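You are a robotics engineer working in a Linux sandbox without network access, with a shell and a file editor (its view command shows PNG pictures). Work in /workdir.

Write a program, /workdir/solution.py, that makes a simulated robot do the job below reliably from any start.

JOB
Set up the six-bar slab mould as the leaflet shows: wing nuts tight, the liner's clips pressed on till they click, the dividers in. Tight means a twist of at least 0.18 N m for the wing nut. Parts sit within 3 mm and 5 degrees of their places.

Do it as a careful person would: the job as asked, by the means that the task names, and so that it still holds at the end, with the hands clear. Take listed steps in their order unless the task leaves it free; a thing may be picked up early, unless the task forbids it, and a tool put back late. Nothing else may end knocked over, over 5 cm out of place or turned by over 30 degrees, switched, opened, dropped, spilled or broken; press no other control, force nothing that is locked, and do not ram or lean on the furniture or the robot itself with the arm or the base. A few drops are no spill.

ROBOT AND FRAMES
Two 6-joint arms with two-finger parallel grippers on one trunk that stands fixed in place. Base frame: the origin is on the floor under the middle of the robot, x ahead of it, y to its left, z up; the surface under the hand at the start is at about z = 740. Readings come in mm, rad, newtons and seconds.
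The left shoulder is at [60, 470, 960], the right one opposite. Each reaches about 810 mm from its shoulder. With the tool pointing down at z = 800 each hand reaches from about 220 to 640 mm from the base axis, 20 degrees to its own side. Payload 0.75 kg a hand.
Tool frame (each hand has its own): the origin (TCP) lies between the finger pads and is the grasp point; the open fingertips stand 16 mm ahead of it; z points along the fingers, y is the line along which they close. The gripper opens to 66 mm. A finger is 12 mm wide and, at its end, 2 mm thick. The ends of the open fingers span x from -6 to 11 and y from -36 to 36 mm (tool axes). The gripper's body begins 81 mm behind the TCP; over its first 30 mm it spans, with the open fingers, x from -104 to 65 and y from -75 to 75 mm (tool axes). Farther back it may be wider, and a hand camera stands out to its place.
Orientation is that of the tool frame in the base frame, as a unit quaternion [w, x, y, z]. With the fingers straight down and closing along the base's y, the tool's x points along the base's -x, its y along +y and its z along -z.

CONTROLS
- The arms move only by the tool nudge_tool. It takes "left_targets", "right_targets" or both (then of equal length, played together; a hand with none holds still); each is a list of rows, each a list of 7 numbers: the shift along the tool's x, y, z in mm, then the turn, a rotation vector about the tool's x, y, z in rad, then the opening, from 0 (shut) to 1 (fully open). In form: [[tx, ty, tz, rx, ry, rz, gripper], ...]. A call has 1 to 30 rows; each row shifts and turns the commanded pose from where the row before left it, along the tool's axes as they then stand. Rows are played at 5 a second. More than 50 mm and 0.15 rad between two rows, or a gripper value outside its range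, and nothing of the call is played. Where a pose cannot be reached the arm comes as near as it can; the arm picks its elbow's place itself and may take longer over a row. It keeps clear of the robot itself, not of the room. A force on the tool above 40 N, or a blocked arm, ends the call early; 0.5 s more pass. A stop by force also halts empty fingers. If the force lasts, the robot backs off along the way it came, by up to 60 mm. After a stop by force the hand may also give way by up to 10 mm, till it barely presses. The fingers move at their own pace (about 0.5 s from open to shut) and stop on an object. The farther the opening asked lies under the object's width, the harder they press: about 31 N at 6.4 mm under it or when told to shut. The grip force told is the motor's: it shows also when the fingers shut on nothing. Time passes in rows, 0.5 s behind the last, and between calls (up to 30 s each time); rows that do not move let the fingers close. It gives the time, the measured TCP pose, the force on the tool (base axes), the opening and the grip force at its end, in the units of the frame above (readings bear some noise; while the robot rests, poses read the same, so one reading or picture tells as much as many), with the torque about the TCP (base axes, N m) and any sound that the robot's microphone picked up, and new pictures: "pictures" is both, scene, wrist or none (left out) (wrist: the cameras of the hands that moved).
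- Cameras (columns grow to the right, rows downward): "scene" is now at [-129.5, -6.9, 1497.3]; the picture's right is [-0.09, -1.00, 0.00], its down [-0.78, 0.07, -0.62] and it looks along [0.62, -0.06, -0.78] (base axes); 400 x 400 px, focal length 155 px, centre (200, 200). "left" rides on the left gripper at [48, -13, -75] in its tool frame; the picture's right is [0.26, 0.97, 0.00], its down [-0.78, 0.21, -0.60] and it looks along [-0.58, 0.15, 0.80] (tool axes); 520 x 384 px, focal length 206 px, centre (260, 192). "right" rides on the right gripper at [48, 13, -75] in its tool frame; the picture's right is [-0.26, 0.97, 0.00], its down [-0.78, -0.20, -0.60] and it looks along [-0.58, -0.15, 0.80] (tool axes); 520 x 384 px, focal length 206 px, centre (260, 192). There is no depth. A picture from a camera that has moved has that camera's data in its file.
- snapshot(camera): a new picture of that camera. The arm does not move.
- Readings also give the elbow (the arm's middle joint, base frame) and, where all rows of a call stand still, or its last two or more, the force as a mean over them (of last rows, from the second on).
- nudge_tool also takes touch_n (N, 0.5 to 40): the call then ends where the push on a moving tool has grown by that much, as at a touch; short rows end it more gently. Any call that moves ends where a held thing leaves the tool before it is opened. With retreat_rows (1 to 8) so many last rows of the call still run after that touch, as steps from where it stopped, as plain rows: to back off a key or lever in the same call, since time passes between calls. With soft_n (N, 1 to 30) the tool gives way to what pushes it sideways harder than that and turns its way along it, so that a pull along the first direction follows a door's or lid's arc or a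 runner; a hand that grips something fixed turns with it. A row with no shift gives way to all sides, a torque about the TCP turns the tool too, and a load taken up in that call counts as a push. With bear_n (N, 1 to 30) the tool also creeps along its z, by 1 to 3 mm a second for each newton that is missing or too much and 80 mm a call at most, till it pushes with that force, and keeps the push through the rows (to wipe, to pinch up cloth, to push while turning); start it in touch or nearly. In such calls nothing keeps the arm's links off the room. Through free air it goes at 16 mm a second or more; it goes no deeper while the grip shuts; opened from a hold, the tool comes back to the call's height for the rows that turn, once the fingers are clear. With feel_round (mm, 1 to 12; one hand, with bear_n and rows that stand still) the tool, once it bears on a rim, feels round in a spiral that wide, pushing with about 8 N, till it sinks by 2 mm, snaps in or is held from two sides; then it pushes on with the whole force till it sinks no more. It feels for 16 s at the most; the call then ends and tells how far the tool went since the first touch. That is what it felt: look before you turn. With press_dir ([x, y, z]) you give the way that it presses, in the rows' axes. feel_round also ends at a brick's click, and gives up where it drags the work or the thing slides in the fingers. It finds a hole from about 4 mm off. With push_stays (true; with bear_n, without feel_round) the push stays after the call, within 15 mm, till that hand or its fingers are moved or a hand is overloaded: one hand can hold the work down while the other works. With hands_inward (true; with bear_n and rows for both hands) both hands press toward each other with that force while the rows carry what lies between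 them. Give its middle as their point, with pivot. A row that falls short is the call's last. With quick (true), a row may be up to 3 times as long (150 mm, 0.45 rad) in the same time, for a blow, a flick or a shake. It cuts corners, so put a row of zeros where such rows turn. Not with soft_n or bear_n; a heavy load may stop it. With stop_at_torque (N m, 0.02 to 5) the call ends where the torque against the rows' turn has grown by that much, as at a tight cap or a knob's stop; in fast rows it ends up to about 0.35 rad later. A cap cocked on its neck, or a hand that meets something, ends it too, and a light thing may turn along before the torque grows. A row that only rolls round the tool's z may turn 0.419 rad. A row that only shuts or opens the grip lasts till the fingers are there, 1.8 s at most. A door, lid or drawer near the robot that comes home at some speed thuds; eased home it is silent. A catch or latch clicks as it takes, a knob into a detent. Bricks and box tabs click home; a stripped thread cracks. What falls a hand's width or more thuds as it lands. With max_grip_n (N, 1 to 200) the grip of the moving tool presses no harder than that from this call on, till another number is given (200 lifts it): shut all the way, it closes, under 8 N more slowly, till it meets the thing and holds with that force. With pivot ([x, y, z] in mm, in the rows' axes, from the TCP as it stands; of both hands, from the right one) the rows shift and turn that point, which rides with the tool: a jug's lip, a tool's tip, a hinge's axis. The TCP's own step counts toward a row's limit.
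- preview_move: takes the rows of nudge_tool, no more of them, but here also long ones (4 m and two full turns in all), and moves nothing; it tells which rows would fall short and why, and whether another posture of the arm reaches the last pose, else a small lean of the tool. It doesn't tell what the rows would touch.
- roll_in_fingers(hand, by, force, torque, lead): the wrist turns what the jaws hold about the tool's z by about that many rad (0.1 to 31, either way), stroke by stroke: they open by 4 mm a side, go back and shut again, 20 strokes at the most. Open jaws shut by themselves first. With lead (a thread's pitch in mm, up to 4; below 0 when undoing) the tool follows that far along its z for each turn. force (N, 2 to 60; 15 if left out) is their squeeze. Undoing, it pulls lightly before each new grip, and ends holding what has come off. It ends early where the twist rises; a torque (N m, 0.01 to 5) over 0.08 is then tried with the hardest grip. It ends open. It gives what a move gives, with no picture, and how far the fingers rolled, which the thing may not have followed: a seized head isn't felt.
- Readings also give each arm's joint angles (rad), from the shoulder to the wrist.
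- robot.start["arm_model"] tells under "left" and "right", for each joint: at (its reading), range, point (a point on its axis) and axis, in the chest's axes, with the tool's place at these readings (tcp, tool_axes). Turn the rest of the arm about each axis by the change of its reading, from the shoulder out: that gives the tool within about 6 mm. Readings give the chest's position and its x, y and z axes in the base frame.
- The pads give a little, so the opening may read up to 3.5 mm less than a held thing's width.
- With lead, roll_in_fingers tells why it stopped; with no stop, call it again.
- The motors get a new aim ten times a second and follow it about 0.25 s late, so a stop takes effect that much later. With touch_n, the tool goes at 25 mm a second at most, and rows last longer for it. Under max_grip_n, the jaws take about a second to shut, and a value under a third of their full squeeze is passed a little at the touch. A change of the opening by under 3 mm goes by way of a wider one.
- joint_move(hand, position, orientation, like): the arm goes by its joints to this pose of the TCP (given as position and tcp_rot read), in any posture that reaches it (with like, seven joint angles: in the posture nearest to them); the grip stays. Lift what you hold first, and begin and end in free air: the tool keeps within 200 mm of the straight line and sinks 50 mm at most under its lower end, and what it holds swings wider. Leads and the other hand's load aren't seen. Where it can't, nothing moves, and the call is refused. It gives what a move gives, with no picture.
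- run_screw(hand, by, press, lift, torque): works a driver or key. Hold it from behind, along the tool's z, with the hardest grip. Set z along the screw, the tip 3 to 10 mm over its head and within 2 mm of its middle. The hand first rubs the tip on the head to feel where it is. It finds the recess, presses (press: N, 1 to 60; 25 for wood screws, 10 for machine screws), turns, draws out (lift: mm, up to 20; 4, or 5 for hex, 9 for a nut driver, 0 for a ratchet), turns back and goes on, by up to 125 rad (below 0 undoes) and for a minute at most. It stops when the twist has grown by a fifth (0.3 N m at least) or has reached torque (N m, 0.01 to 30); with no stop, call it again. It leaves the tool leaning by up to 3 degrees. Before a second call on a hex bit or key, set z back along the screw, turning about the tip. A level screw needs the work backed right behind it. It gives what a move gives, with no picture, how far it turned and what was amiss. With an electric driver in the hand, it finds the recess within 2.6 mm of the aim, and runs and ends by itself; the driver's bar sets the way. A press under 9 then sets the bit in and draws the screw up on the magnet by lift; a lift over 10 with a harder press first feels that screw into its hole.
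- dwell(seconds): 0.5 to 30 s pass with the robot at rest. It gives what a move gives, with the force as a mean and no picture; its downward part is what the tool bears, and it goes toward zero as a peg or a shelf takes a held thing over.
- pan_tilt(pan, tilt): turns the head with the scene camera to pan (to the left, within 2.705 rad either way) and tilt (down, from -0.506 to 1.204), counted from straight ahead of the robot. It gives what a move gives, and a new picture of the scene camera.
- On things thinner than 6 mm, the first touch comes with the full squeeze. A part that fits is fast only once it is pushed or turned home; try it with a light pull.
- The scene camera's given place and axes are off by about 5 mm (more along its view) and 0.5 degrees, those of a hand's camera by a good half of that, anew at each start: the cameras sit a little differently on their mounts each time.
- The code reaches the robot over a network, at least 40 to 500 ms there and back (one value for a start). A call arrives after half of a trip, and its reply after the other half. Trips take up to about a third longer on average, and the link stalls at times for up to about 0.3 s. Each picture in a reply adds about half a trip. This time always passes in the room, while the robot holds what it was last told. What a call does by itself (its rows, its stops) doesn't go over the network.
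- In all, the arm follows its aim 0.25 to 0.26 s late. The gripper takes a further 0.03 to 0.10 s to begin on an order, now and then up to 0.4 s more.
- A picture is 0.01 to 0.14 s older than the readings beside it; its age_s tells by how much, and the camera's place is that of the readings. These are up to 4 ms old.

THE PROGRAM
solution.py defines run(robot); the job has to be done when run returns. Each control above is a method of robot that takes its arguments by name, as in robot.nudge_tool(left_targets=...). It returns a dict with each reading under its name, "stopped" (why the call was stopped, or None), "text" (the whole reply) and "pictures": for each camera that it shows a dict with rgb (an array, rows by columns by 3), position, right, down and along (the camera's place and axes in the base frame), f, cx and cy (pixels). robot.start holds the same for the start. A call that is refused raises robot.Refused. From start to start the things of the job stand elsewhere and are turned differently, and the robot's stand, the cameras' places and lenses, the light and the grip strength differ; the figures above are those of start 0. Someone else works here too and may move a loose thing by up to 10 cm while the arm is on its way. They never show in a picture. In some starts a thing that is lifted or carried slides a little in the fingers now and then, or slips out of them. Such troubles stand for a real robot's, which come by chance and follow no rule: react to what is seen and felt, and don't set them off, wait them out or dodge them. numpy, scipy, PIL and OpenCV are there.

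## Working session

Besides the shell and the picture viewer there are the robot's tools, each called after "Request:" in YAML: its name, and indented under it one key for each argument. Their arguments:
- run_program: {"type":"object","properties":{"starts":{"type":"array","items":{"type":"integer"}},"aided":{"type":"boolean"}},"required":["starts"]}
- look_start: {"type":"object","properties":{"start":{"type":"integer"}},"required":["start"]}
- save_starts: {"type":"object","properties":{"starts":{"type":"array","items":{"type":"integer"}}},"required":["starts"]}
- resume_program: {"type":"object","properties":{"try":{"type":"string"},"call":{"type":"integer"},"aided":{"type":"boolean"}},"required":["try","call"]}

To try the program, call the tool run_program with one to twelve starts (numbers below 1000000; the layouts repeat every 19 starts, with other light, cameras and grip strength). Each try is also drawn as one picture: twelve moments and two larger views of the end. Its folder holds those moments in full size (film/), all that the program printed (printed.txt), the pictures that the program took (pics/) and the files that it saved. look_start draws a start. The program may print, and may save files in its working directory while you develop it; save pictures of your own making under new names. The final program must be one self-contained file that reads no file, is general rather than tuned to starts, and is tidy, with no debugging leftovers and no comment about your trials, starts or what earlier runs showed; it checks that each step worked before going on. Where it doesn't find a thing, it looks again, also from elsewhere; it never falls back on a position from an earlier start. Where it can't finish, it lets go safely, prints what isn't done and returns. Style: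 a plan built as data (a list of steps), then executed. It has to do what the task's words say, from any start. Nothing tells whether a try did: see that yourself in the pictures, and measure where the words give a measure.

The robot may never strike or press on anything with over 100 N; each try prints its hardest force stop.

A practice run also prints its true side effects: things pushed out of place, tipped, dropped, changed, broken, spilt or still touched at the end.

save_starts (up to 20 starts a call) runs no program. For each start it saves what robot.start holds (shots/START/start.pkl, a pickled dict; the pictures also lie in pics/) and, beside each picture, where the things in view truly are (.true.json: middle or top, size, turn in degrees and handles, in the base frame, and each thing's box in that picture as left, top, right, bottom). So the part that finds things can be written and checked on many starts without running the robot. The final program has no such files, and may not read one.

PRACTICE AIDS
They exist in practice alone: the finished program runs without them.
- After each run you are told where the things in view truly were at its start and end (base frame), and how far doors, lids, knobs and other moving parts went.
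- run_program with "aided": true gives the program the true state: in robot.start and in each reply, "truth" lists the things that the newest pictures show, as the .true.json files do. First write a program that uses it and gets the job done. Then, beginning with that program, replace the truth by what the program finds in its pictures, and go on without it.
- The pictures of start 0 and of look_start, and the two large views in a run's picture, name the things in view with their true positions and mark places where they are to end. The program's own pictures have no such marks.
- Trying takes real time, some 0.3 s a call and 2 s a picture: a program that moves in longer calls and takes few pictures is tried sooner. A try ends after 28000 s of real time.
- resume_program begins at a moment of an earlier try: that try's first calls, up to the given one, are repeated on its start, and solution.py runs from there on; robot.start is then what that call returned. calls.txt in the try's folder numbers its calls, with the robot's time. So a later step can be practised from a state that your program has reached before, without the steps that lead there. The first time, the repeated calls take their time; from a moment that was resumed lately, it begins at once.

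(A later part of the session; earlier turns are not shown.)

```bash
cd /workdir && cat src/a_geometry.py src/b_shapes.py src/d_arm.py
```

```text
"""Set up the six-bar slab mould with two soft arms and their hand cameras.

All poses are 4x4 matrices in the frame of the green board: origin in the middle of its top, x away from the
robot, y to the left, z up, in mm. One Kalman filter holds the poses of the parts and the errors of both arms,
and every hand picture corrects it by the edges of the parts' models. PLAN, at the end, lists the work.
"""
import re
from collections import Counter
from contextlib import suppress
from dataclasses import dataclass
from functools import lru_cache
from itertools import chain, islice, product

import cv2
import numpy as np
from scipy import ndimage
from scipy.spatial import ConvexHull, cKDTree
from scipy.spatial.transform import Rotation


class Trouble(Exception):
    """A step did not work out."""


# ---------------------------------------------------------------- poses

X, Y, Z = np.eye(3)
DEGREE = np.pi / 180


def frame(rotation=None, origin=(0, 0, 0)):
    pose = np.eye(4)
    if rotation is not None:
        pose[:3, :3] = rotation
    pose[:3, 3] = origin
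    return pose


def shift(x=0.0, y=0.0, z=0.0):
    return frame(None, (x, y, z))


def turn(axis, angle):
    """Rotation about axis 0, 1 or 2; an array of angles gives an array of poses."""
    angle = np.asarray(angle, float)
    pose = np.broadcast_to(np.eye(4), angle.shape + (4, 4)).copy()
    i, j = (axis + 1) % 3, (axis + 2) % 3
    pose[..., i, i] = pose[..., j, j] = np.cos(angle)
    pose[..., j, i] = np.sin(angle)
    pose[..., i, j] = -np.sin(angle)
    return pose


def inverse(pose):
    return np.linalg.inv(pose)


def apply(pose, points):
    return np.asarray(points, float) @ np.swapaxes(pose[..., :3, :3], -1, -2) + (
        pose[:3, 3] if pose.ndim == 2 else pose[..., None, :3, 3])


def from_vector(step):
    return frame(Rotation.from_rotvec(step[3:]).as_matrix(), step[:3])


def to_vector(pose):
    return np.r_[pose[:3, 3], Rotation.from_matrix(pose[:3, :3]).as_rotvec()]


def adjoint(pose):
    """Carries a small motion (shift, turn) from the axes of a pose to the outer ones."""
    rotation, result = pose[:3, :3], np.zeros((6, 6))
    result[:3, :3] = result[3:, 3:] = rotation
    result[:3, 3:] = np.cross(pose[:3, 3], rotation.T).T
    return result


def norm(vectors):
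    return np.linalg.norm(vectors, axis=-1)


def unit(vectors):
    return vectors / (norm(vectors)[..., None] + 1e-12)


def heading(pose):
    return np.arctan2(pose[1, 0], pose[0, 0])


def spread(shift_mm, turn_degrees):
    """Covariance of a pose from standard deviations, each one number or three."""
    return np.diag(np.r_[np.ones(3) * shift_mm, np.ones(3) * turn_degrees * DEGREE] ** 2)


def settled(pose, floor):
    """The upright pose nearest to this one, standing at the floor's height."""
    return shift(pose[0, 3], pose[1, 3], floor) @ turn(2, heading(pose))


# ---------------------------------------------------------------- models of the things

# Tones of each material (see `tones`) on a face that looks up and on an upright one, and how much its hue varies.
COLOURS = {
    'room': ((4.3, 0.1, -0.2), (4.3, 0.1, -0.2), 0.6), 'table': ((4.9, 0, 0), (4.0, 0, -0.1), 0.12),
    'green': ((4.95, -0.23, -0.23), (3.9, 0.1, -0.5), 0.15), 'base': ((5.5, 0.08, -0.4), (3.9, 0.7, -1.2), 0.3),
    'wood': ((5.15, 0.5, -0.7), (4.35, 0.7, -1.2), 0.33), 'batten': ((5.3, 0.4, -0.65), (4.0, 0.45, -0.85), 0.3),
    'white': ((5.5, 0.05, -0.07), (5.05, 0.07, -0.16), 0.15), 'blue': ((5.2, -0.85, 0.6), (4.2, -0.5, 0.5), 0.35),
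    'steel': ((5.1, 0.05, -0.1), (4.5, 0.1, -0.2), 0.5), 'hole': ((3.7, 0.7, -1.0), (3.7, 0.7, -1.0), 0.8),
    'black': ((4.4, 0.05, -0.05), (3.7, 0.0, -0.2), 0.38), 'gloss': ((4.2, 0.05, -0.1), (3.7, 0.2, -0.4), 0.7),
    'wire': ((5.0, 0.1, -0.25), (5.0, 0.1, -0.25), 0.7)}
MATERIALS = list(COLOURS)
MAX_FACES = 14


class Solid:
    """A convex piece of one material."""

    def __init__(self, points, material):
        self.points, self.material = np.array(points, float), MATERIALS.index(material)
        self.hull = ConvexHull(self.points)
        _, first = np.unique(np.round(self.hull.equations, 4), axis=0, return_index=True)
        planes = self.hull.equations[first]
        self.planes = np.resize(planes, (MAX_FACES, 4))
        on_plane = (np.abs(self.points @ planes[:, :3].T + planes[:, 3]) < 1e-3).astype(int)
        self.edges = self.points[np.argwhere(np.triu(on_plane @ on_plane.T >= 2, 1))]
        self.corners = np.array(list(product(*zip(self.points.min(0), self.points.max(0)))))

    def skin(self, step):
        """Points all over the surface, about `step` apart."""
        found = []
        for a, b, c in self.points[self.hull.simplices]:
            count = int(2 * max(norm(b - a), norm(c - a), norm(c - b)) / step) + 1
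            i, j = np.triu_indices(count + 1)
            found.append(a + np.outer(i, b - a) / count + np.outer(count - j, c - a) / count)
        found = np.vstack(found)
        _, first = np.unique(np.floor(found / step), axis=0, return_index=True)
        return np.vstack([self.points, found[first]])


def block(xs, ys, zs, material):
    return Solid(list(product(xs, ys, zs)), material)


def taper(low, high, material):
    """The solid between two rectangles, each given as (xs, ys, z)."""
    return Solid([(x, y, z) for xs, ys, z in (low, high) for x in xs for y in ys], material)


def rod(x, y, radius, zs, material):
    angles = np.arange(12) * np.pi / 6
    return Solid([(x + radius * np.cos(a), y + radius * np.sin(a), z) for a in angles for z in zs], material)


class Shape:
    """Solids that move as one, with points along their edges."""

    def __init__(self, solids, step=1.0):
        self.solids = solids
        self.planes = np.array([solid.planes for solid in solids])
        self.corners = np.array([solid.corners for solid in solids])
        self.materials = np.array([solid.material for solid in solids])
        self.points = np.vstack([solid.points for solid in solids])
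        self.low, self.high = self.points.min(0), self.points.max(0)
        self.centre, self.radius = (self.low + self.high) / 2, norm(self.high - self.low) / 2
        dots, steps = [], []
        for start, end in np.vstack([solid.edges for solid in solids]):
            count = int(round(norm(end - start) / step))
            dots += [start + np.outer(np.arange(count) + 0.5, end - start) / max(count, 1)]
            steps += [np.tile((end - start) / max(count, 1), (count, 1))]
        self.dots, self.steps = np.vstack(dots), np.vstack(steps)

    @lru_cache(maxsize=None)
    def skin(self, step):
        return np.vstack([solid.skin(step) for solid in self.solids])


def depth_outside(shape, points):
    """Roughly how far each point lies outside a shape; negative inside."""
    return (points @ np.swapaxes(shape.planes[..., :3], 1, 2) + shape.planes[:, None, :, 3]).max(2).min(0)


BOTH = (1, -1)
TABLE = -9.4
BASE_X, BASE_TOP, WALL_TOP, STUD_TOP = 40.0, 14.0, 76.0, 84.0
STUD_X, STUD_Y, GROOVE_Y, LINER_FLOOR = 74.0, 128.0, 101.5, 4.0


def board_shape():
    """The table, the board, the battens round the base and the rack of the dividers."""
    solids = [block((-150, 150), (-425, 425), (TABLE, -0.6), 'green'),
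              block((-204, 612), (-600, 600), (TABLE - 30, TABLE), 'table')]
    for s in BOTH:
        solids += [block((BASE_X + s * 96, BASE_X + s * 106), (-87, 87), (0, 7), 'batten'),
                   block((BASE_X - 57.5, BASE_X + 57.5), (s * 146, s * 156), (0, 7), 'batten')]
        solids += [block(xs, (-308 + s * 40, -292 + s * 40), (0, 20), 'batten')
                   for xs in ((-140, -127), (-123, -82), (-78, -37), (-33, -20))]
    return Shape(solids, 2.0)


def base_shape(x0=0.0):
    studs = [rod(x0 + x * STUD_X, y * STUD_Y, 2.8, (BASE_TOP, STUD_TOP), 'steel') for x, y in product(BOTH, BOTH)]
    return Shape([block((x0 - 95, x0 + 95), (-145, 145), (2, BASE_TOP), 'base')] + studs)


def long_wall_shape():
    """Its grooves are on the +y side."""
    solids = [block((-145, 145), (-9, 3), (0, 62), 'wood'),
              block((7 - GROOVE_Y, GROOVE_Y - 7), (3, 9), (0, 62), 'wood')]
    for s in BOTH:
        solids += [block((s * (GROOVE_Y + 7), s * 145), (3, 9), (0, 62), 'wood'),
                   rod(s * STUD_Y, 0, 3.6, (-0.05, 62.05), 'hole')]
    return Shape(solids)


def liner_shape():
    solids = [block((-94, 94), (-64, 64), (0, LINER_FLOOR), 'white')]
    for s in BOTH:
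        solids += [block((-94, 94), (s * 60, s * 64), (0, 62), 'white'),
                   block((s * 90, s * 94), (-64, 64), (0, 62), 'white')]
        solids += [block((s * 85, s * 90), (k * 2.1, k * 4.1), (LINER_FLOOR, 44), 'white') for k in BOTH]
    return Shape(solids)


def divider_shape(half_length, slots, back):
    """A plate whose slots, at the given places along it, leave only the heights `back`."""
    ends = [-half_length] + [x + s * 2.6 for x in slots for s in (-1, 1)] + [half_length]
    solids = [block(ends[i:i + 2], (-1.5, 1.5), (0, 56), 'blue') for i in range(0, len(ends), 2)]
    return Shape(solids + [block((-half_length, half_length), (-1.5, 1.5), back, 'blue')])


def clip_shape(close):
    """From close by its sides mirror what is near, and its wire handles show."""
    coat = 'gloss' if close else 'black'
    bends = np.array([(-9, 4.7), (-4.1, 17.5), (-6.6, 26), (-5.3, 26.9), (5.3, 26.9), (6.6, 26), (4.1, 17.5), (9, 4.7)])
    solids = [block((-15.3, 15.3), (-13.7, 13.7), (17.5, 28.5), coat)]
    for s in BOTH:
        hip, knee, toe = (((-16, 16), (s * (outer - 1.4), s * outer), z) for outer, z in ((13.7, 17.5), (14.1, 5.5), (15.5, 0)))
        solids += [taper(knee, hip, coat), taper(toe, knee, coat)]
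        for ends in (bends[[i, i + 1]] for i in (0, 1, 3, 5, 6) if close):
            across = unit(ends[1] - ends[0])[::-1] * (0.65, -0.65)
            solids.append(Solid([(x, s * (14.5 + 0.6 * abs(k)), z) for k in (-1, 0, 1) for x, z in ends + k * across], 'wire'))
    return Shape(solids)


def nut_shape():
    outline = ((6, 2), (12, 4.2), (17.5, 12.5), (14.6, 17.5), (11.6, 18), (9.1, 17.8), (6, 9))
    wings = [Solid([(s * x, y, z) for x, z in outline for y in (-1.3, 1.3)], 'steel') for s in BOTH]
    return Shape([rod(0, 0, 6.3, (0, 9), 'steel'), rod(0, 0, 3.1, (8, 9.05), 'hole')] + wings)


@lru_cache(maxsize=None)
def hand_shape(opening, side):
    """Fingers, gripper body, camera and wrist in the tool's axes; the camera is turned to one side."""
    solids = []
    for s in BOTH:
        tip, knuckle, root, foot = (
            (xs, (s * (opening / 2 + inner), s * (opening / 2 + outer)), z) for xs, inner, outer, z in (
                ((-5, 6), 0, 2.5, 16), ((-17, 19.5), 3, 23, -38), ((-24, 28), 5, 26, -58), ((-24, 24), 0, 26, -81)))
        solids += [taper(tip, knuckle, 'black'), taper(knuckle, root, 'black'), taper(root, foot, 'black')]
    camera = apply(turn(2, -0.26 * side), list(product((28, 63), (-20, 20), (-111, -72))))
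    solids += [block((-30, 30), (-75, 75), (-111, -81), 'black'), Solid(camera, 'black'),
               block((-104, -30), (-24, 24), (-122, -81), 'black'), block((-36, 36), (-36, 36), (-235, -111), 'black')]
    return Shape(solids, 50.0)


HALF_TURN = turn(2, np.pi)


@dataclass(frozen=True, eq=False)
class Kind:
    name: str
    shape: Shape
    mass: float = 0.0
    twins: tuple = (np.eye(4), HALF_TURN)  # the poses in which it looks the same
    lying: tuple = ()  # the turns (axis, degrees) at which it can lie other than upright
    close_up: Shape = None  # with details that show only from close by

    @property
    def small(self):
        return self.shape.radius < 40

    def resting(self, rotation):
        """The pose in which it is turned so and rests on the origin."""
        points = apply(rotation, self.shape.points)
        return shift(*-(points.min(0) + points.max(0))[:2] / 2, -points[:, 2].min()) @ rotation

    def rests(self):
        """The poses in which it stands or lies on the origin."""
        return [self.resting(turn(axis, angle * DEGREE)) for axis, angle in ((0, 0),) + self.lying]


def upended(height):
    return shift(z=height) @ turn(1, np.pi)


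BOARD = Kind('board', board_shape())
BASE = Kind('base', base_shape())
EMPTY_NEST = Kind('board with the base', Shape(BOARD.shape.solids + base_shape(BASE_X).solids))
LONG_WALL = Kind('long wall', long_wall_shape(), 0.19, (np.eye(4), upended(62)), ((0, 90), (0, -90)))
END_WALL = Kind('end wall', Shape([block((-70.5, 70.5), (-6, 6), (0, 62), 'wood')]), 0.06,
                (np.eye(4), HALF_TURN, upended(62), upended(62) @ HALF_TURN), ((0, 90),))
NUT = Kind('wing nut', nut_shape(), 0.01, lying=((0, 104), (1, 35)))
LINER = Kind('liner', liner_shape(), 0.2)
CLIP = Kind('clip', clip_shape(False), 0.01, lying=((0, 90), (1, 90), (0, 180)), close_up=clip_shape(True))
LONG_DIVIDER = Kind('long divider', divider_shape(89, (-30, 30), (0, 27)), 0.03, lying=((0, 90),))
SHORT_DIVIDER = Kind('short divider', divider_shape(59, (0,), (29, 56)), 0.02, lying=((0, 90),))


# ---------------------------------------------------------------- one arm

FULL_OPENING = 66.0
UPPER_ARM, FOREARM, HAND_LENGTH = np.hypot(60, 300), 300.0, 200.0
JOINT_RANGE = np.array([[-1.2, 2.2], [-1.7, 1.21], [0.1, 2.9], [-2.9, 2.9], [-1.75, 2.0], [-2.98, 2.98]])
SAG = np.array([0, 2.65, 2.0, 19, 7, 0]) * 1e-3  # rad for each N m of weight
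FRICTION = np.array([5, 4.7, 3.5, 1.5, 2, 6]) * 1e-3  # rad that a joint trails its command
FRICTION_BY_LOAD = np.array([0, 1, 1, 0, 0, 0]) * 1e-3
LEVER = np.array([500, 500, 400, 120, 200, 80])  # roughly how far the hand moves for one rad of each joint
FOREARM_SKIN = rod(0, 0, 42, (0, FOREARM), 'black').skin(20)


def read_pose(reply, name):
    return frame(Rotation.from_quat(np.roll(reply[name + '_tcp_rot'], -1)).as_matrix(), reply[name + '_position'])


def read_camera(picture):
    axes = np.column_stack([picture[axis] for axis in ('right', 'down', 'along')])
    return frame(Rotation.from_matrix(axes).as_matrix(), picture['position'])


class Arm:
    """Kinematics of an arm, with what has been learnt about its errors."""

    def __init__(self, name, side, reply, board):
        self.name, self.side = name, side
        self.shoulder = shift(60, 470 * side, 960)
        self.base = inverse(board) @ self.shoulder
        self.offsets, self.wobble = np.zeros(6), np.zeros(6)
        self.held, self.grasp, self.hold, self.grip = None, None, 0.0, FULL_OPENING
        self.sightings, self.tints = 0, []
        self.read(reply)
        self.mount = inverse(self.shoulder @ self.links(self.joints)[6]) @ read_camera(reply['pictures'][name])
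        self.aim = None  # the joint angles of the commanded pose, while they are known
        self.drift = np.zeros(6)  # how far they have been found to stray since the last absolute move

    def links(self, joints):
        """Frames of the six joints and of the tool, from the shoulder."""
        pose, frames = np.eye(4), []
        for i, link in enumerate((0, 0, (60, 0, 300), (0, 0, FOREARM), 0, 0)):
            angle = joints[..., i]
            pose = pose @ frame(None, link) @ (turn(1, angle) if i in (1, 2, 4) else turn(2, -self.side * angle))
            frames.append(pose)
        return frames + [pose @ shift(z=HAND_LENGTH)]

    def axes(self, frames):
        """A point on each joint's axis, and its direction."""
        return (np.array([pose[:3, 3] for pose in frames[:6]]),
                np.array([pose[:3, 1] if i in (1, 2, 4) else -self.side * pose[:3, 2] for i, pose in enumerate(frames[:6])]))

    def read(self, reply):
        """Takes the joint angles from a reply, refined by its finer reading of the tool's place."""
        joints = np.delete(reply[self.name + '_joint angles'], 2)
        frames = self.links(joints)
        origins, axes = self.axes(frames)
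        jacobian = np.cross(axes, frames[6][:3, 3] - origins).T
        miss = reply[self.name + '_position'] - apply(self.shoulder, frames[6][:3, 3])
        self.joints = joints + jacobian.T @ np.linalg.solve(jacobian @ jacobian.T + 300 ** 2 * np.eye(3), miss)
        self.opening = reply[self.name + '_grip_width']
        self.twist = reply[self.name + '_ft_torque'] @ frames[6][:3, 2]

    def tool(self, joints=None):
        joints = self.joints if joints is None else joints
        return self.base @ self.links(joints + self.offsets)[6] @ from_vector(self.wobble)

    def camera(self):
        return self.tool() @ self.mount

    def solve(self, poses, near=None):
        """Joint angles for tool poses, and how awkward they are: infinitely so out of reach."""
        poses = inverse(self.base) @ poses @ inverse(from_vector(self.wobble))
        wrist = poses[..., :3, 3] - HAND_LENGTH * poses[..., :3, 2]
        distance, bend = norm(wrist), np.arctan2(60, 300)
        yaw = np.arctan2(wrist[..., 1], wrist[..., 0])
        shoulder = np.arctan2(norm(wrist[..., :2]), wrist[..., 2]) - bend - np.arccos(
            np.clip((UPPER_ARM ** 2 + distance ** 2 - FOREARM ** 2) / (2 * UPPER_ARM * distance), -1, 1))
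        elbow = bend + np.arccos(np.clip((distance ** 2 - UPPER_ARM ** 2 - FOREARM ** 2) / (2 * UPPER_ARM * FOREARM), -1, 1))
        rest = inverse(turn(2, yaw) @ turn(1, shoulder + elbow)) @ poses
        choices = np.stack([np.stack([
            -self.side * yaw, shoulder, elbow, -self.side * np.arctan2(s * rest[..., 1, 2], s * rest[..., 0, 2]),
            s * np.arccos(np.clip(rest[..., 2, 2], -1, 1)),
            -self.side * np.arctan2(s * rest[..., 2, 1], -s * rest[..., 2, 0])], -1) for s in BOTH]) - self.offsets
        room = np.minimum(choices - JOINT_RANGE[:, 0], JOINT_RANGE[:, 1] - choices).min(-1)
        cost = (np.maximum(distance - 570, 0) / 20) ** 2 + 3 * np.exp(-(choices[..., 4] / 0.25) ** 2)
        cost = cost + 0.15 * choices[..., 3] ** 2 + 1.5 * (choices[..., 4] < 0) + np.exp(-np.maximum(room, 0) / 0.1)
        cost = np.where((room > 0) & (distance < 603), cost, np.inf)
        flipped = np.argmin(cost if near is None else norm((choices - near)[..., :5]), axis=0) == 1
        return np.where(flipped[..., None], choices[1], choices[0]), np.where(flipped, cost[1], cost[0])

    def weight(self, joints, push=0.0):
        """Torque about each joint, in N m, of gravity and of pushing down with so many newtons."""
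        frames = self.links(joints)
        point = apply(self.held.place, self.held.kind.shape.centre) if self.held else (0, 0, 16)
        masses = [(1, 0.8, (42, 0, 210)), (2, 0.75, (0, 0, 195)), (6, 0.9, (-8, 0, -110)),
                  (6, (self.held.kind.mass if self.held else 0.0) - push / 9.81, point)]
        origins, axes = self.axes(frames)
        return sum((np.cross(apply(frames[link], centre) - origins, -9.81e-3 * mass * Z) * axes).sum(1)
                   * (np.arange(6) <= link) for link, mass, centre in masses)

    def command(self, joints, before, push=0.0):
        """The command that brings the soft joints from `before` to `joints`."""
        weight = self.weight(joints, push)
        way = np.clip((joints - before) * LEVER / 0.3, -1, 1)
        return joints - SAG * weight + way * (FRICTION + FRICTION_BY_LOAD * np.abs(weight))

    def trim(self, joints):
        """The commanded pose drifts from call to call. Learns how far, after a move to `joints` through free air."""
        change = 0.4 * (self.joints - joints)
        self.aim, self.drift = self.aim + change, self.drift + change
        if norm(change * LEVER) > 6 or norm(self.drift * LEVER) > 14:
            self.aim = None

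    def shape(self, opening=None):
        return hand_shape(round(self.opening if opening is None else opening), self.side)

    def cloud(self, joints, step=12, opening=None):
        """Points on the hand, on what it holds and on the forearm."""
        points = self.shape(opening).skin(step)
        if self.held:
            points = np.vstack([points, apply(self.held.place, self.held.kind.shape.skin(step))])
        frames = self.links(joints + self.offsets)
        return np.concatenate([apply(self.base @ frames[6], points), apply(self.base @ frames[2], FOREARM_SKIN)], -2)
```

Request:
run_program:
  starts: [38,45]
  aided: true

```text
start 38: the program ran to its end; ended at 1942 s after 616 calls; force stops 0; side effects: none; picture: runs/043_start38/film.png
truly, at the start (base frame, mm): long wall middle [482.0, 115.0, 780.0], turned 0.0 degrees; end wall middle [552.0, 230.0, 780.0], turned 0.0 degrees; long wall middle [603.0, 361.0, 771.0], turned 172.0 degrees; end wall middle [552.0, 290.0, 780.0], turned 0.0 degrees; small liner middle [584.0, -451.0, 780.0], turned -159.0 degrees; long divider middle [447.0, -380.0, 780.0], turned -90.0 degrees; short divider middle [402.0, -380.0, 780.0], turned -90.0 degrees; short divider middle [357.0, -380.0, 780.0], turned -90.0 degrees; wing nut middle [295.0, 356.0, 749.0], turned 29.0 degrees; wing nut middle [292.0, 166.0, 749.0], turned -96.0 degrees; liner clip middle [335.0, 257.0, 763.0], turned -168.0 degrees; liner clip middle [312.0, 72.0, 759.0], turned 20.0 degrees; liner clip middle [339.0, -275.0, 759.0], turned 85.0 degrees; liner clip middle [346.0, -212.0, 763.0], turned 142.0 degrees; slab mould board middle [482.0, -80.0, 755.0], turned -90.0 degrees; mould base middle [522.0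, -80.0, 791.0], turned -90.0 degrees
truly, at the end (base frame, mm): long wall middle [598.0, -80.0, 794.0], turned 90.0 degrees; end wall middle [528.0, -225.0, 776.0], turned -123.0 degrees; long wall middle [448.0, -79.0, 794.0], turned -90.0 degrees; end wall middle [515.0, -140.0, 770.0], turned -123.0 degrees; small liner middle [523.0, -78.0, 809.0], turned -91.0 degrees; long divider middle [447.0, -380.0, 780.0], turned -90.0 degrees; short divider middle [402.0, -380.0, 780.0], turned -90.0 degrees; short divider middle [357.0, -380.0, 780.0], turned -90.0 degrees; wing nut middle [597.0, -208.0, 835.0], turned 6.0 degrees; wing nut middle [449.0, 48.0, 835.0], turned 113.0 degrees; liner clip middle [335.0, 257.0, 763.0], turned -168.0 degrees; liner clip middle [312.0, 72.0, 759.0], turned 19.0 degrees; liner clip middle [339.0, -275.0, 759.0], turned 85.0 degrees; liner clip middle [346.0, -212.0, 763.0], turned 142.0 degrees; mould base middle [523.0, -80.0, 791.0], turned -90.0 degrees; slab mould board middle [482.0, -80.0, 755.0], turned -90.0 degrees
gave up put in the right end wall
gave up put in the left end wall
gave up start the far left wing nut
gave up tighten the far left wing nut
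cut t=1942

start 45: the program ran to its end; ended at 1906 s after 652 calls; force stops 2, the hardest at 43 N; side effects: none; picture: runs/043_start45/film.png
truly, at the start (base frame, mm): long wall middle [532.0, 215.0, 780.0], turned 0.0 degrees; end wall middle [602.0, 330.0, 780.0], turned 0.0 degrees; long wall middle [532.0, 270.0, 780.0], turned 0.0 degrees; end wall middle [602.0, 390.0, 780.0], turned 0.0 degrees; small liner middle [677.0, -330.0, 780.0], turned -134.0 degrees; long divider middle [497.0, -280.0, 780.0], turned -90.0 degrees; short divider middle [452.0, -280.0, 780.0], turned -90.0 degrees; short divider middle [407.0, -280.0, 780.0], turned -90.0 degrees; wing nut middle [356.0, 376.0, 749.0], turned 91.0 degrees; wing nut middle [544.0, 424.0, 758.0], turned 147.0 degrees; wing nut middle [586.0, 525.0, 749.0], turned -141.0 degrees; wing nut middle [644.0, 430.0, 758.0], turned -169.0 degrees; liner clip middle [354.0, 109.0, 754.0], turned 10.0 degrees; liner clip middle [366.0, -118.0, 759.0], turned -90.0 degrees; liner clip middle [355.0, -232.0, 754.0], turned 7.0 degrees; liner clip middle [438.0, 140.0, 763.0], turned -3.0 degrees
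truly, at the end (base frame, mm): long wall middle [532.0, 216.0, 780.0], turned 0.0 degrees; end wall middle [574.0, 83.0, 770.0], turned 3.0 degrees; long wall middle [558.0, -12.0, 794.0], turned -5.0 degrees; end wall middle [602.0, 390.0, 780.0], turned 0.0 degrees; small liner middle [677.0, -330.0, 780.0], turned -134.0 degrees; long divider middle [497.0, -280.0, 780.0], turned -90.0 degrees; short divider middle [452.0, -280.0, 780.0], turned -90.0 degrees; short divider middle [407.0, -280.0, 780.0], turned -90.0 degrees; wing nut middle [405.0, 302.0, 758.0], turned -30.0 degrees; liner clip middle [354.0, 109.0, 754.0], turned 10.0 degrees; liner clip middle [366.0, -118.0, 759.0], turned -90.0 degrees; liner clip middle [355.0, -232.0, 754.0], turned 7.0 degrees; liner clip middle [438.0, 140.0, 763.0], turned -3.0 degrees
gave up find the parts
gave up put on the far long wall
gave up put on the near long wall
gave up put in the right end wall
gave up put in the left end wall
gave up start the near left wing nut
cut t=1906
```

```bash
cd /workdir && cat src/e_world.py src/f_moves.py
```

```text
# ---------------------------------------------------------------- what is known about the scene

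ARM_STATES, MAX_PARTS = 24, 18
WOBBLE = spread(0.4, 0.14)  # the part of an arm's error that changes with its posture


class Part:
    """A thing on the table or in a hand; `place` is its pose on the board or in the holder's tool,
    `goal` its pose on the base, `slack` the covariance of a jump that it may make at any time,
    and `refusals` how often it has not gone home where it sits."""

    def __init__(self, kind, place, slot):
        self.kind, self.place, self.slot = kind, place, slot
        self.holder, self.goal, self.slack = None, None, None
        self.inspected, self.seated, self.refusals, self.misses, self.sightings = False, False, 0, 0, 0

    @property
    def pose(self):
        return self.holder.tool() @ self.place if self.holder else self.place

    @property
    def middle(self):
        return apply(self.pose, self.kind.shape.centre)


class World:
    """The Kalman filter. For each arm it has six states each for the joints' offsets, the shoulder's pose,
    the camera's mount and the wobble; for each part it has six."""

    def __init__(self, reply, board):
        self.arms = [Arm('left', 1, reply, board), Arm('right', -1, reply, board)]
        self.board, self.parts = Part(BOARD, np.eye(4), None), []
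        self.surveyed, self.missing = False, []
        self.covariance = np.eye(2 * ARM_STATES + 6 * MAX_PARTS)
        self.common = np.zeros((len(self.covariance), 6))  # how a motion of the board shows in the states
        for i, arm in enumerate(self.arms):
            arm.slot = i * ARM_STATES
            for k, block_ in enumerate((np.diag((np.array([1, 1, 1, 1.3, 1.3, 4]) * DEGREE) ** 2), spread(2.5, 0.3),
                                        spread((2, 2, 4), 0.35), WOBBLE)):
                self.forget(arm.slot + 6 * k, block_)
            self.common[arm.slot + 6:arm.slot + 12] = adjoint(inverse(arm.base))
        self.covariance += self.common @ spread((14, 10, 2), (0.1, 0.1, 0.9)) @ self.common.T

    def forget(self, slot, covariance):
        states = slice(slot, slot + 6)
        self.covariance[states] = self.covariance[:, states] = 0
        self.covariance[states, states] = covariance

    def add(self, kind, pose, covariance):
        taken = {part.slot for part in self.parts}
        slot = next(slot for slot in range(2 * ARM_STATES, len(self.covariance), 6) if slot not in taken)
        self.parts.append(Part(kind, pose, slot))
        self.forget(slot, covariance)
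        return self.parts[-1]

    def put(self, part, pose, covariance, holder=None):
        """Sets a part's pose anew, on the table or in a hand."""
        if part.holder:
            part.holder.held = None
        part.holder, part.place = holder, inverse(holder.tool()) @ pose if holder else pose
        part.misses, part.slack = 0, None
        if holder:
            holder.held, holder.hold = part, holder.opening
        self.forget(part.slot, covariance)

    def lose(self, part):
        """Forgets a part; it has to be looked for near where it was last."""
        self.put(part, part.pose, np.eye(6))
        self.parts.remove(part)
        self.missing.append(part)
        part.seated = False

    def loosen(self, part, covariance):
        self.covariance[part.slot:part.slot + 6, part.slot:part.slot + 6] += covariance

    def jolt(self):
        """Allows for the loose board, and the mould between its battens, having been pushed a little."""
        mould = np.zeros(self.common.shape)
        for part in self.parts:
            mould[part.slot:part.slot + 6] = part.seated * adjoint(inverse(part.pose))
        for motion, size in ((self.common, 1.0), (mould, 0.5)):
            self.covariance += motion @ spread((size, size, 0), (0, 0, size / 10)) @ motion.T

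    def other(self, arm):
        return self.arms[arm is self.arms[0]]

    def things(self, without=()):
        return [(part.kind.shape, part.pose) for part in [self.board] + self.parts if part not in without]

    def read(self, reply):
        for arm in self.arms:
            before = arm.joints
            arm.read(reply)
            kept = np.exp(-norm((arm.joints - before) * LEVER) / 150)
            states = slice(arm.slot + 18, arm.slot + 24)
            arm.wobble = arm.wobble * kept
            self.covariance[states] *= kept
            self.covariance[:, states] *= kept
            self.covariance[states, states] += (1 - kept ** 2) * WOBBLE

    def tool_motion(self, arm):
        """How the states move the tool, in the board's axes."""
        result = np.zeros((6, len(self.covariance)))
        origins, axes = arm.axes([arm.base @ link for link in arm.links(arm.joints + arm.offsets)])
        result[:, arm.slot:arm.slot + 6] = np.c_[np.cross(origins, axes), axes].T
        result[:, arm.slot + 6:arm.slot + 12] = adjoint(arm.base)
        result[:, arm.slot + 18:arm.slot + 24] = adjoint(arm.tool())
        return result

    def part_motion(self, part):
        result = self.tool_motion(part.holder) if part.holder else np.zeros((6, len(self.covariance)))
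        if part.slot:
            result[:, part.slot:part.slot + 6] = adjoint(part.pose)
        return result

    def seen_motion(self, part, arm):
        """How the states move a part against an arm's camera, in the part's axes."""
        camera = self.tool_motion(arm)
        camera[:, arm.slot + 12:arm.slot + 18] = adjoint(arm.camera())
        return adjoint(inverse(part.pose)) @ (self.part_motion(part) - camera)

    def doubt(self, part):
        """How far, in mm, the rim of a part may lie from where it is believed to be."""
        if not part.slot:
            return 0.0
        variances = np.diag(self.covariance)[part.slot:part.slot + 6]
        return np.sqrt(variances[:3].sum() + variances[3:].sum() * part.kind.shape.radius ** 2 / 2)

    def correct(self, link, information, pull):
        """Kalman update by a measurement of `link @ states`, given in information form."""
        cross = self.covariance @ link.T
        gain = cross @ inverse(np.eye(len(link)) + information @ link @ cross)
        change = gain @ pull
        self.covariance -= gain @ information @ cross.T
        self.covariance = (self.covariance + self.covariance.T) / 2
        for arm in self.arms:
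            offsets, base, mount, wobble = change[arm.slot:arm.slot + ARM_STATES].reshape(4, 6)
            arm.offsets, arm.wobble = arm.offsets + offsets, arm.wobble + wobble
            arm.base, arm.mount = arm.base @ from_vector(base), arm.mount @ from_vector(mount)
        for part in self.parts:
            part.place = part.place @ from_vector(change[part.slot:part.slot + 6])

    def view(self, arm, picture):
        view = View(picture, arm.camera())
        other = self.other(arm)
        view.hide([apply(arm.tool(), solid.points) for solid in arm.shape().solids[:6]]
                  + [apply(other.tool(), solid.points) for solid in other.shape().solids]
                  + [other.cloud(other.joints)[-len(FOREARM_SKIN)::3]])
        if len(arm.tints) < 5:
            arm.tints.append(view.green_tint(self.things()))
        view.tones -= np.median(arm.tints, 0)
        return view

    def measure(self, arm, view, part, others, tries=1):
        """Fits one part to a view and learns from it."""
        close = norm(part.middle - view.camera[:3, 3]) < 125
        shape, pose = close and part.kind.close_up or part.kind.shape, part.pose
        link = self.seen_motion(part, arm)
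        floor = spread(0.15, 0.15 / shape.radius / DEGREE)
        prior = link @ self.covariance @ link.T + floor
        fit = best_fit([view], shape, pose, prior, others, tries)
        for growth, enough, needed in ((1, 0.8, 0.62), (9, 0.55, 0.74)):
            if part.slack is not None and fit and fit.count >= 12 and fit.share < enough:
                wide = best_fit([view], shape, pose, prior + growth * part.slack, others, 6)
                if wide is None or wide.share < max(needed, fit.share + 0.1):
                    continue
                jump = to_vector(inverse(pose) @ wide.pose)
                if wide.share * wide.count - fit.share * fit.count > 10 + 3 * jump @ inverse(prior + part.slack) @ jump:
                    note('jump', arm.name, part.kind.name, fit.share * 100, fit.count, wide.share * 100, wide.count, to_vector(inverse(pose) @ wide.pose))
                    self.loosen(part, growth * part.slack)
                    fit, prior = wide, prior + growth * part.slack
        if fit is None or fit.count < 12:
            return None
        if fit.share < 0.5:
            part.misses += fit.count > 25
            return fit
        part.misses, part.sightings, arm.sightings = 0, part.sightings + 1, arm.sightings + 1
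        damping = inverse(np.eye(6) + fit.information @ floor)
        pull = (fit.information + inverse(prior)) @ to_vector(inverse(pose) @ fit.pose)
        self.correct(link, damping @ fit.information, damping @ pull)
        view.camera = arm.camera()
        return fit

    def absorb(self, arm, picture):
        """Learns from a hand's picture, from the best known part to the least known one."""
        view = self.view(arm, picture)
        if not arm.sightings:
            self.measure(arm, view, Part(EMPTY_NEST, np.eye(4), None), [], tries=6)
        for part in sorted([self.board] + self.parts, key=self.doubt):
            self.measure(arm, view, part, self.things([part]))
        return view


def leaflet_height(x, y):
    """The room that the leaflet takes up, which leans behind the board."""
    return np.clip((x - 180) * 2.2 - 3 * np.maximum(np.abs(y - 10) - 235, 0), TABLE, 270)


def heights(things, xs, ys):
    """The height of the highest of these things over each point of a square grid."""
    result = np.full((len(xs), len(ys)), TABLE, np.float32)
    solids = [apply(pose, solid.points) for shape, pose in things for solid in shape.solids]
    for points in sorted(solids, key=lambda points: points[:, 2].max()):
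        cells = np.rint((points[:, 1::-1] - (ys[0], xs[0])) / (xs[1] - xs[0]) * 8).astype(np.int32)
        cv2.fillConvexPoly(result, cv2.convexHull(cells), float(points[:, 2].max()), shift=3)
    return result


class Terrain:
    """Height map of all that stands on the table, the leaflet and the robot's deck, grown by three margins."""
    CELL, CORNER, CELLS = 2.0, np.array([-500.0, -760.0]), (560, 760)
    MARGINS = ((1, 0.0), (2, 3.0), (5, 10.0))  # cells sideways, mm upward

    def __init__(self, world, without=()):
        x, y = (self.CORNER[i] + self.CELL * np.arange(self.CELLS[i]) for i in (0, 1))
        tops = heights(world.things([arm.held for arm in world.arms] + list(without)), x, y)
        deck = np.where(x[:, None] < world.arms[0].base[0, 3] + 130, 95, TABLE if world.surveyed else 100)
        tops = np.maximum(tops, np.maximum(leaflet_height(x[:, None], y), deck).astype(np.float32))
        self.maps = np.array([cv2.dilate(tops, cv2.getStructuringElement(cv2.MORPH_ELLIPSE, (2 * cells + 1,) * 2)) + up
                              for cells, up in self.MARGINS])

    def clearance(self, points, margin):
        """Height of the lowest point over the terrain; `margin` may differ from point to point."""
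        cells = np.clip(np.rint((points[..., :2] - self.CORNER) / self.CELL), 0, np.array(self.CELLS) - 1).astype(int)
        return (points[..., 2] - self.maps[margin, cells[..., 0], cells[..., 1]]).min(-1)

    def hand_clearance(self, arm, tools, opening, margin):
        """The same for a hand at work: its fingers may come closer than its body, and their tips closer still."""
        points = arm.shape(opening).skin(5)
        return self.clearance(apply(tools, points), np.minimum((points[:, 2] < -15) * 1 + (points[:, 2] < -55), margin))


# ---------------------------------------------------------------- moving the arms and looking

SIGHT = turn(1, -0.3)  # the direction in the tool's axes in which a hand's camera sees past the fingers
REST = np.array([0.1, -0.35, 1.75, 0, 1.35, 0])


def grid(*values):
    return [axis.ravel() for axis in np.meshgrid(*values, indexing='ij')]


def effort(change):
    """The size of a change of joint angles, as mm of travel."""
    return np.maximum(norm(change * LEVER), 250 * norm(change[..., 3:]))


def along(stops, top_speed, least_speed):
    """Joint angles along a polyline, in steps that grow to top_speed and shrink again toward its end."""
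    marks = np.r_[0, np.cumsum(effort(np.diff(stops, axis=0)) + 1e-6)]
    places = [0.0]
    while places[-1] < marks[-1]:
        places.append(places[-1] + np.clip(min(30 + places[-1], 0.55 * (marks[-1] - places[-1])), least_speed, top_speed))
    places = np.array(places[1:]) * marks[-1] / places[-1]
    return np.column_stack([np.interp(places, marks, joint) for joint in np.transpose(stops)])


class Mover:
    """Moves the arms clear of things and of each other, and keeps the world up to date."""

    def __init__(self, robot, world):
        self.robot, self.world = robot, world
        self.clicks = 0  # how many clips were heard to snap on, and not to pop off again
        self.clicked = False  # whether the present clip is among them

    def take_in(self, mover, reply):
        """Reads the reply to an arm's move, and notices what has left a hand."""
        self.world.read(reply)
        for sound in re.findall('snap|pop', reply['text'].partition('heard:')[2].partition('\n')[0]):
            self.clicked = sound == 'snap'
            self.clicks += 1 if self.clicked else -1
        if reply['stopped']:
            mover.aim = None
        for arm in self.world.arms:
            part = arm.held
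            if part and arm.opening < 0.6:
                self.world.lose(part)
                raise Trouble('the %s slipped out of the fingers' % part.kind.name)
            if part and arm.grasp and arm.opening < 0.85 * arm.hold - 2:
                arm.grasp = None
                raise Trouble('the %s turned in the fingers' % part.kind.name)

    def sync(self, arm, joints):
        """Goes to joint angles by an absolute move, after which the commanded pose is known."""
        aim = arm.command(joints, arm.joints)
        pose = arm.shoulder @ arm.links(aim)[6]
        try:
            reply = self.robot.joint_move(
                hand=arm.name, position=pose[:3, 3].tolist(), like=np.insert(aim, 2, 0).tolist(),
                orientation=np.roll(Rotation.from_matrix(pose[:3, :3]).as_quat(), 1).tolist())
        except self.robot.Refused as refusal:
            note('refused', str(refusal), arm.joints, joints, self.world.other(arm).joints)
            raise Trouble('the %s arm refuses a move: %s' % (arm.name, refusal))
        arm.aim, arm.drift = aim, np.zeros(6)
        self.take_in(arm, reply)
        if reply['stopped']:
            raise Trouble('the %s arm was stopped: %s' % (arm.name, reply['stopped']))

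    def rows(self, arm, aim, grip):
        """Rows of nudge_tool that take the commanded pose to new joint angles."""
        count = 1
        while True:
            poses = arm.links(np.linspace(arm.aim, aim, count + 1))[6]
            steps = np.array([to_vector(step) for step in inverse(poses[:-1]) @ poses[1:]])
            if norm(steps[:, :3]).max() < 145 and norm(steps[:, 3:]).max() < 0.44:
                arm.aim = aim
                return [step.tolist() + [grip / FULL_OPENING] for step in steps]
            count += 1

    def play(self, arm, path, grip=None, push=0.0, look=False, rest=0, **options):
        """Runs through joint angles, a row for each; `grip` is the opening and `push` a downward force,
        each one number for all rows or one for each. With `look` it ends in free air and returns the view."""
        if arm.aim is None:
            self.sync(arm, arm.joints)
        rows, before = [], arm.joints
        for joints, opening, force in zip(path, np.broadcast_to(arm.grip if grip is None else grip, len(path)),
                                          np.broadcast_to(push, len(path))):
            arm.grip = float(np.clip(opening, 0, FULL_OPENING))
            rows += self.rows(arm, arm.aim if joints is None else arm.command(joints, before, force), arm.grip)
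            before = before if joints is None else joints
        rows += [[0.0] * 6 + [arm.grip / FULL_OPENING]] * max(rest, int(look))
        if (norm(np.array(rows)[:, :6].reshape(-1, 2, 3)) > (49, 0.148)).any():
            options['quick'] = True
        for first in range(0, len(rows), 30):
            pictures = dict(pictures='wrist') if look and first + 30 >= len(rows) else {}
            reply = self.robot.nudge_tool(**{arm.name + '_targets': rows[first:first + 30]}, **pictures, **options)
            self.take_in(arm, reply)
            if reply['stopped']:
                raise Trouble('the %s arm was stopped: %s' % (arm.name, reply['stopped']))
            if 'out of reach' in reply['text']:
                arm.aim = None
                raise Trouble('the %s arm cannot reach a pose' % arm.name)
        if look:
            arm.trim(before)
            return self.world.absorb(arm, reply['pictures'][arm.name])
        return None

    def roll(self, arm, angle, step, torque):
        """Rolls the wrist alone to a joint angle; tells whether it met this torque on the way."""
        change = angle - arm.aim[5]
        count = int(abs(change) / step) + 1
        rows = [[0, 0, 0, 0, 0, -arm.side * change / count, arm.grip / FULL_OPENING]] * count
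        reply = self.robot.nudge_tool(**{arm.name + '_targets': rows}, stop_at_torque=torque)
        arm.aim = np.r_[arm.aim[:5], angle]
        self.take_in(arm, reply)
        return 'torque' in (reply['stopped'] or '')

    def look(self, arm):
        return self.world.absorb(arm, self.robot.snapshot(camera=arm.name)['pictures'][arm.name])

    def straight(self, arm, poses, step=20.0, joints=None):
        """Joint angles along straight lines through tool poses, from where the arm is or from `joints`."""
        joints = arm.joints if joints is None else joints
        start, path = arm.tool(joints), []
        for pose in poses:
            change = to_vector(inverse(start) @ pose)
            count = int(max(norm(change[:3]) / step, norm(change[3:]) / 0.12)) + 1
            for k in range(1, count + 1):
                before, joints = joints, arm.solve(start @ from_vector(change * k / count), joints)[0]
                if np.abs(joints - before).max() > 1:
                    raise Trouble('the %s wrist cannot follow a straight line' % arm.name)
                path.append(np.clip(joints, JOINT_RANGE[:, 0] - 0.05, JOINT_RANGE[:, 1] + 0.05))
            start = pose
        return path

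    def apart(self, cloud, tree, margin):
        """Whether each cloud of points stays a margin away from the points of a tree."""
        return np.isinf(tree.query(cloud, distance_upper_bound=margin)[0]).all(-1)

    def route(self, arm, goal, avoid_other=True):
        """The stops of a free path to joint angles: direct, or with the arm raised from the shoulder on the way."""
        terrain, other = Terrain(self.world), self.world.other(arm)
        tree = cKDTree(other.cloud(other.joints))
        up = -np.eye(6)[1]
        lifts = sorted(product((0, 0.1, 0.22, 0.4, 0.6), repeat=2), key=sum)
        for (margin, gap), (first, last) in product(((2, 40), (1, 18)), lifts):
            stops = [arm.joints] + [arm.joints + first * up] * (first > 0) + [goal + last * up] * (last > 0) + [goal]
            clouds = arm.cloud(along(stops, 14, 14), 8)
            ends = np.minimum(np.arange(len(clouds)), np.arange(len(clouds))[::-1]) < 2
            if (terrain.clearance(clouds, np.where(ends, 0, margin)[:, None]) > 0).all() and (
                    not avoid_other or self.apart(clouds[~ends, ::3], tree, gap).all()
                    and self.apart(clouds[ends, ::3], tree, 10).all()):
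                return stops
        return None

    def follow(self, arm, stops, grip=None, look=False):
        """Goes along a route. Rows cannot steer through a straight wrist, so that stretch goes by the joints."""
        path = along(stops, 50 if arm.held else 80, 18)
        straight = np.flatnonzero(np.abs(path[:, 4]) < 0.25)
        if len(straight) or abs(arm.joints[4]) < 0.25:
            first, last = (straight[0], straight[-1]) if len(straight) else (0, -1)
            if first > 1:
                self.play(arm, path[:first])
            last = min(last + 1, len(path) - 1)
            for index in range(last, first - 1, -4)[::-1]:
                self.sync(arm, path[index])
            path = path[min(last + 1, len(path) - 1):]
        view = self.play(arm, path, grip, look=look)
        if np.abs(arm.joints - stops[-1]).max() > 0.1:
            arm.aim = None
            raise Trouble('the %s arm did not get where it was sent' % arm.name)
        return view

    def park(self, arm):
        stops = self.route(arm, REST)
        if stops is None:
            raise Trouble('the %s arm finds no way back' % arm.name)
        self.follow(arm, stops)

    def travel(self, arm, goal, **options):
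        """Goes to joint angles by a free route; the other arm makes way if it must."""
        stops = self.route(arm, goal)
        if stops is None and self.route(arm, goal, avoid_other=False):
            self.park(self.world.other(arm))
            stops = self.route(arm, goal)
        if stops is None:
            raise Trouble('the %s arm finds no free way' % arm.name)
        return self.follow(arm, stops, **options)

    def viewpoints(self, arm, target, distances):
        """Postures in which the camera faces a point, with their cost and the direction from the point to it."""
        azimuth, slant, roll, distance = grid(np.arange(0, 360, 30) * DEGREE, np.array([8, 25, 40, 55, 68]) * DEGREE,
                                              np.arange(0, 360, 30) * DEGREE, distances)
        rays = frame(None, target) @ turn(2, azimuth) @ turn(1, np.pi + slant) @ turn(2, roll)
        rays[:, :3, 3] -= rays[:, :3, 2] * distance[:, None]
        joints, cost = arm.solve(rays @ inverse(frame(SIGHT[:3, :3], arm.mount[:3, 3])))
        cost = cost + norm((joints - arm.joints) * LEVER) / 300 + 1.5 * (joints[:, 4] < 0.25)
        within = np.isfinite(cost)
        return joints[within], cost[within], -rays[within, :3, 2]

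    def survey(self, arm, spots, distances=(230, 280)):
        """Pictures of spots on the table from above, each in a new posture of the wrist."""
        views, postures = [], []
        for spot in spots:
            joints, cost, directions = self.viewpoints(arm, (*spot, 0), distances)
            cost += 10 * (1 - directions[:, 2])
            for posture in postures:
                cost += 1.5 * np.exp(-norm(joints[:, 3:] - posture[3:]) ** 2)
            postures.append(self.first_free(arm, joints, cost))
            views.append(self.travel(arm, postures[-1], grip=FULL_OPENING, look=True))
        return views

    def first_free(self, arm, joints, cost):
        terrain = Terrain(self.world)
        for index in np.argsort(cost)[:300]:
            if terrain.clearance(arm.cloud(joints[index], 8, FULL_OPENING), 2) > 8:
                return joints[index]
        raise Trouble('the %s hand finds no place to look from' % arm.name)
```

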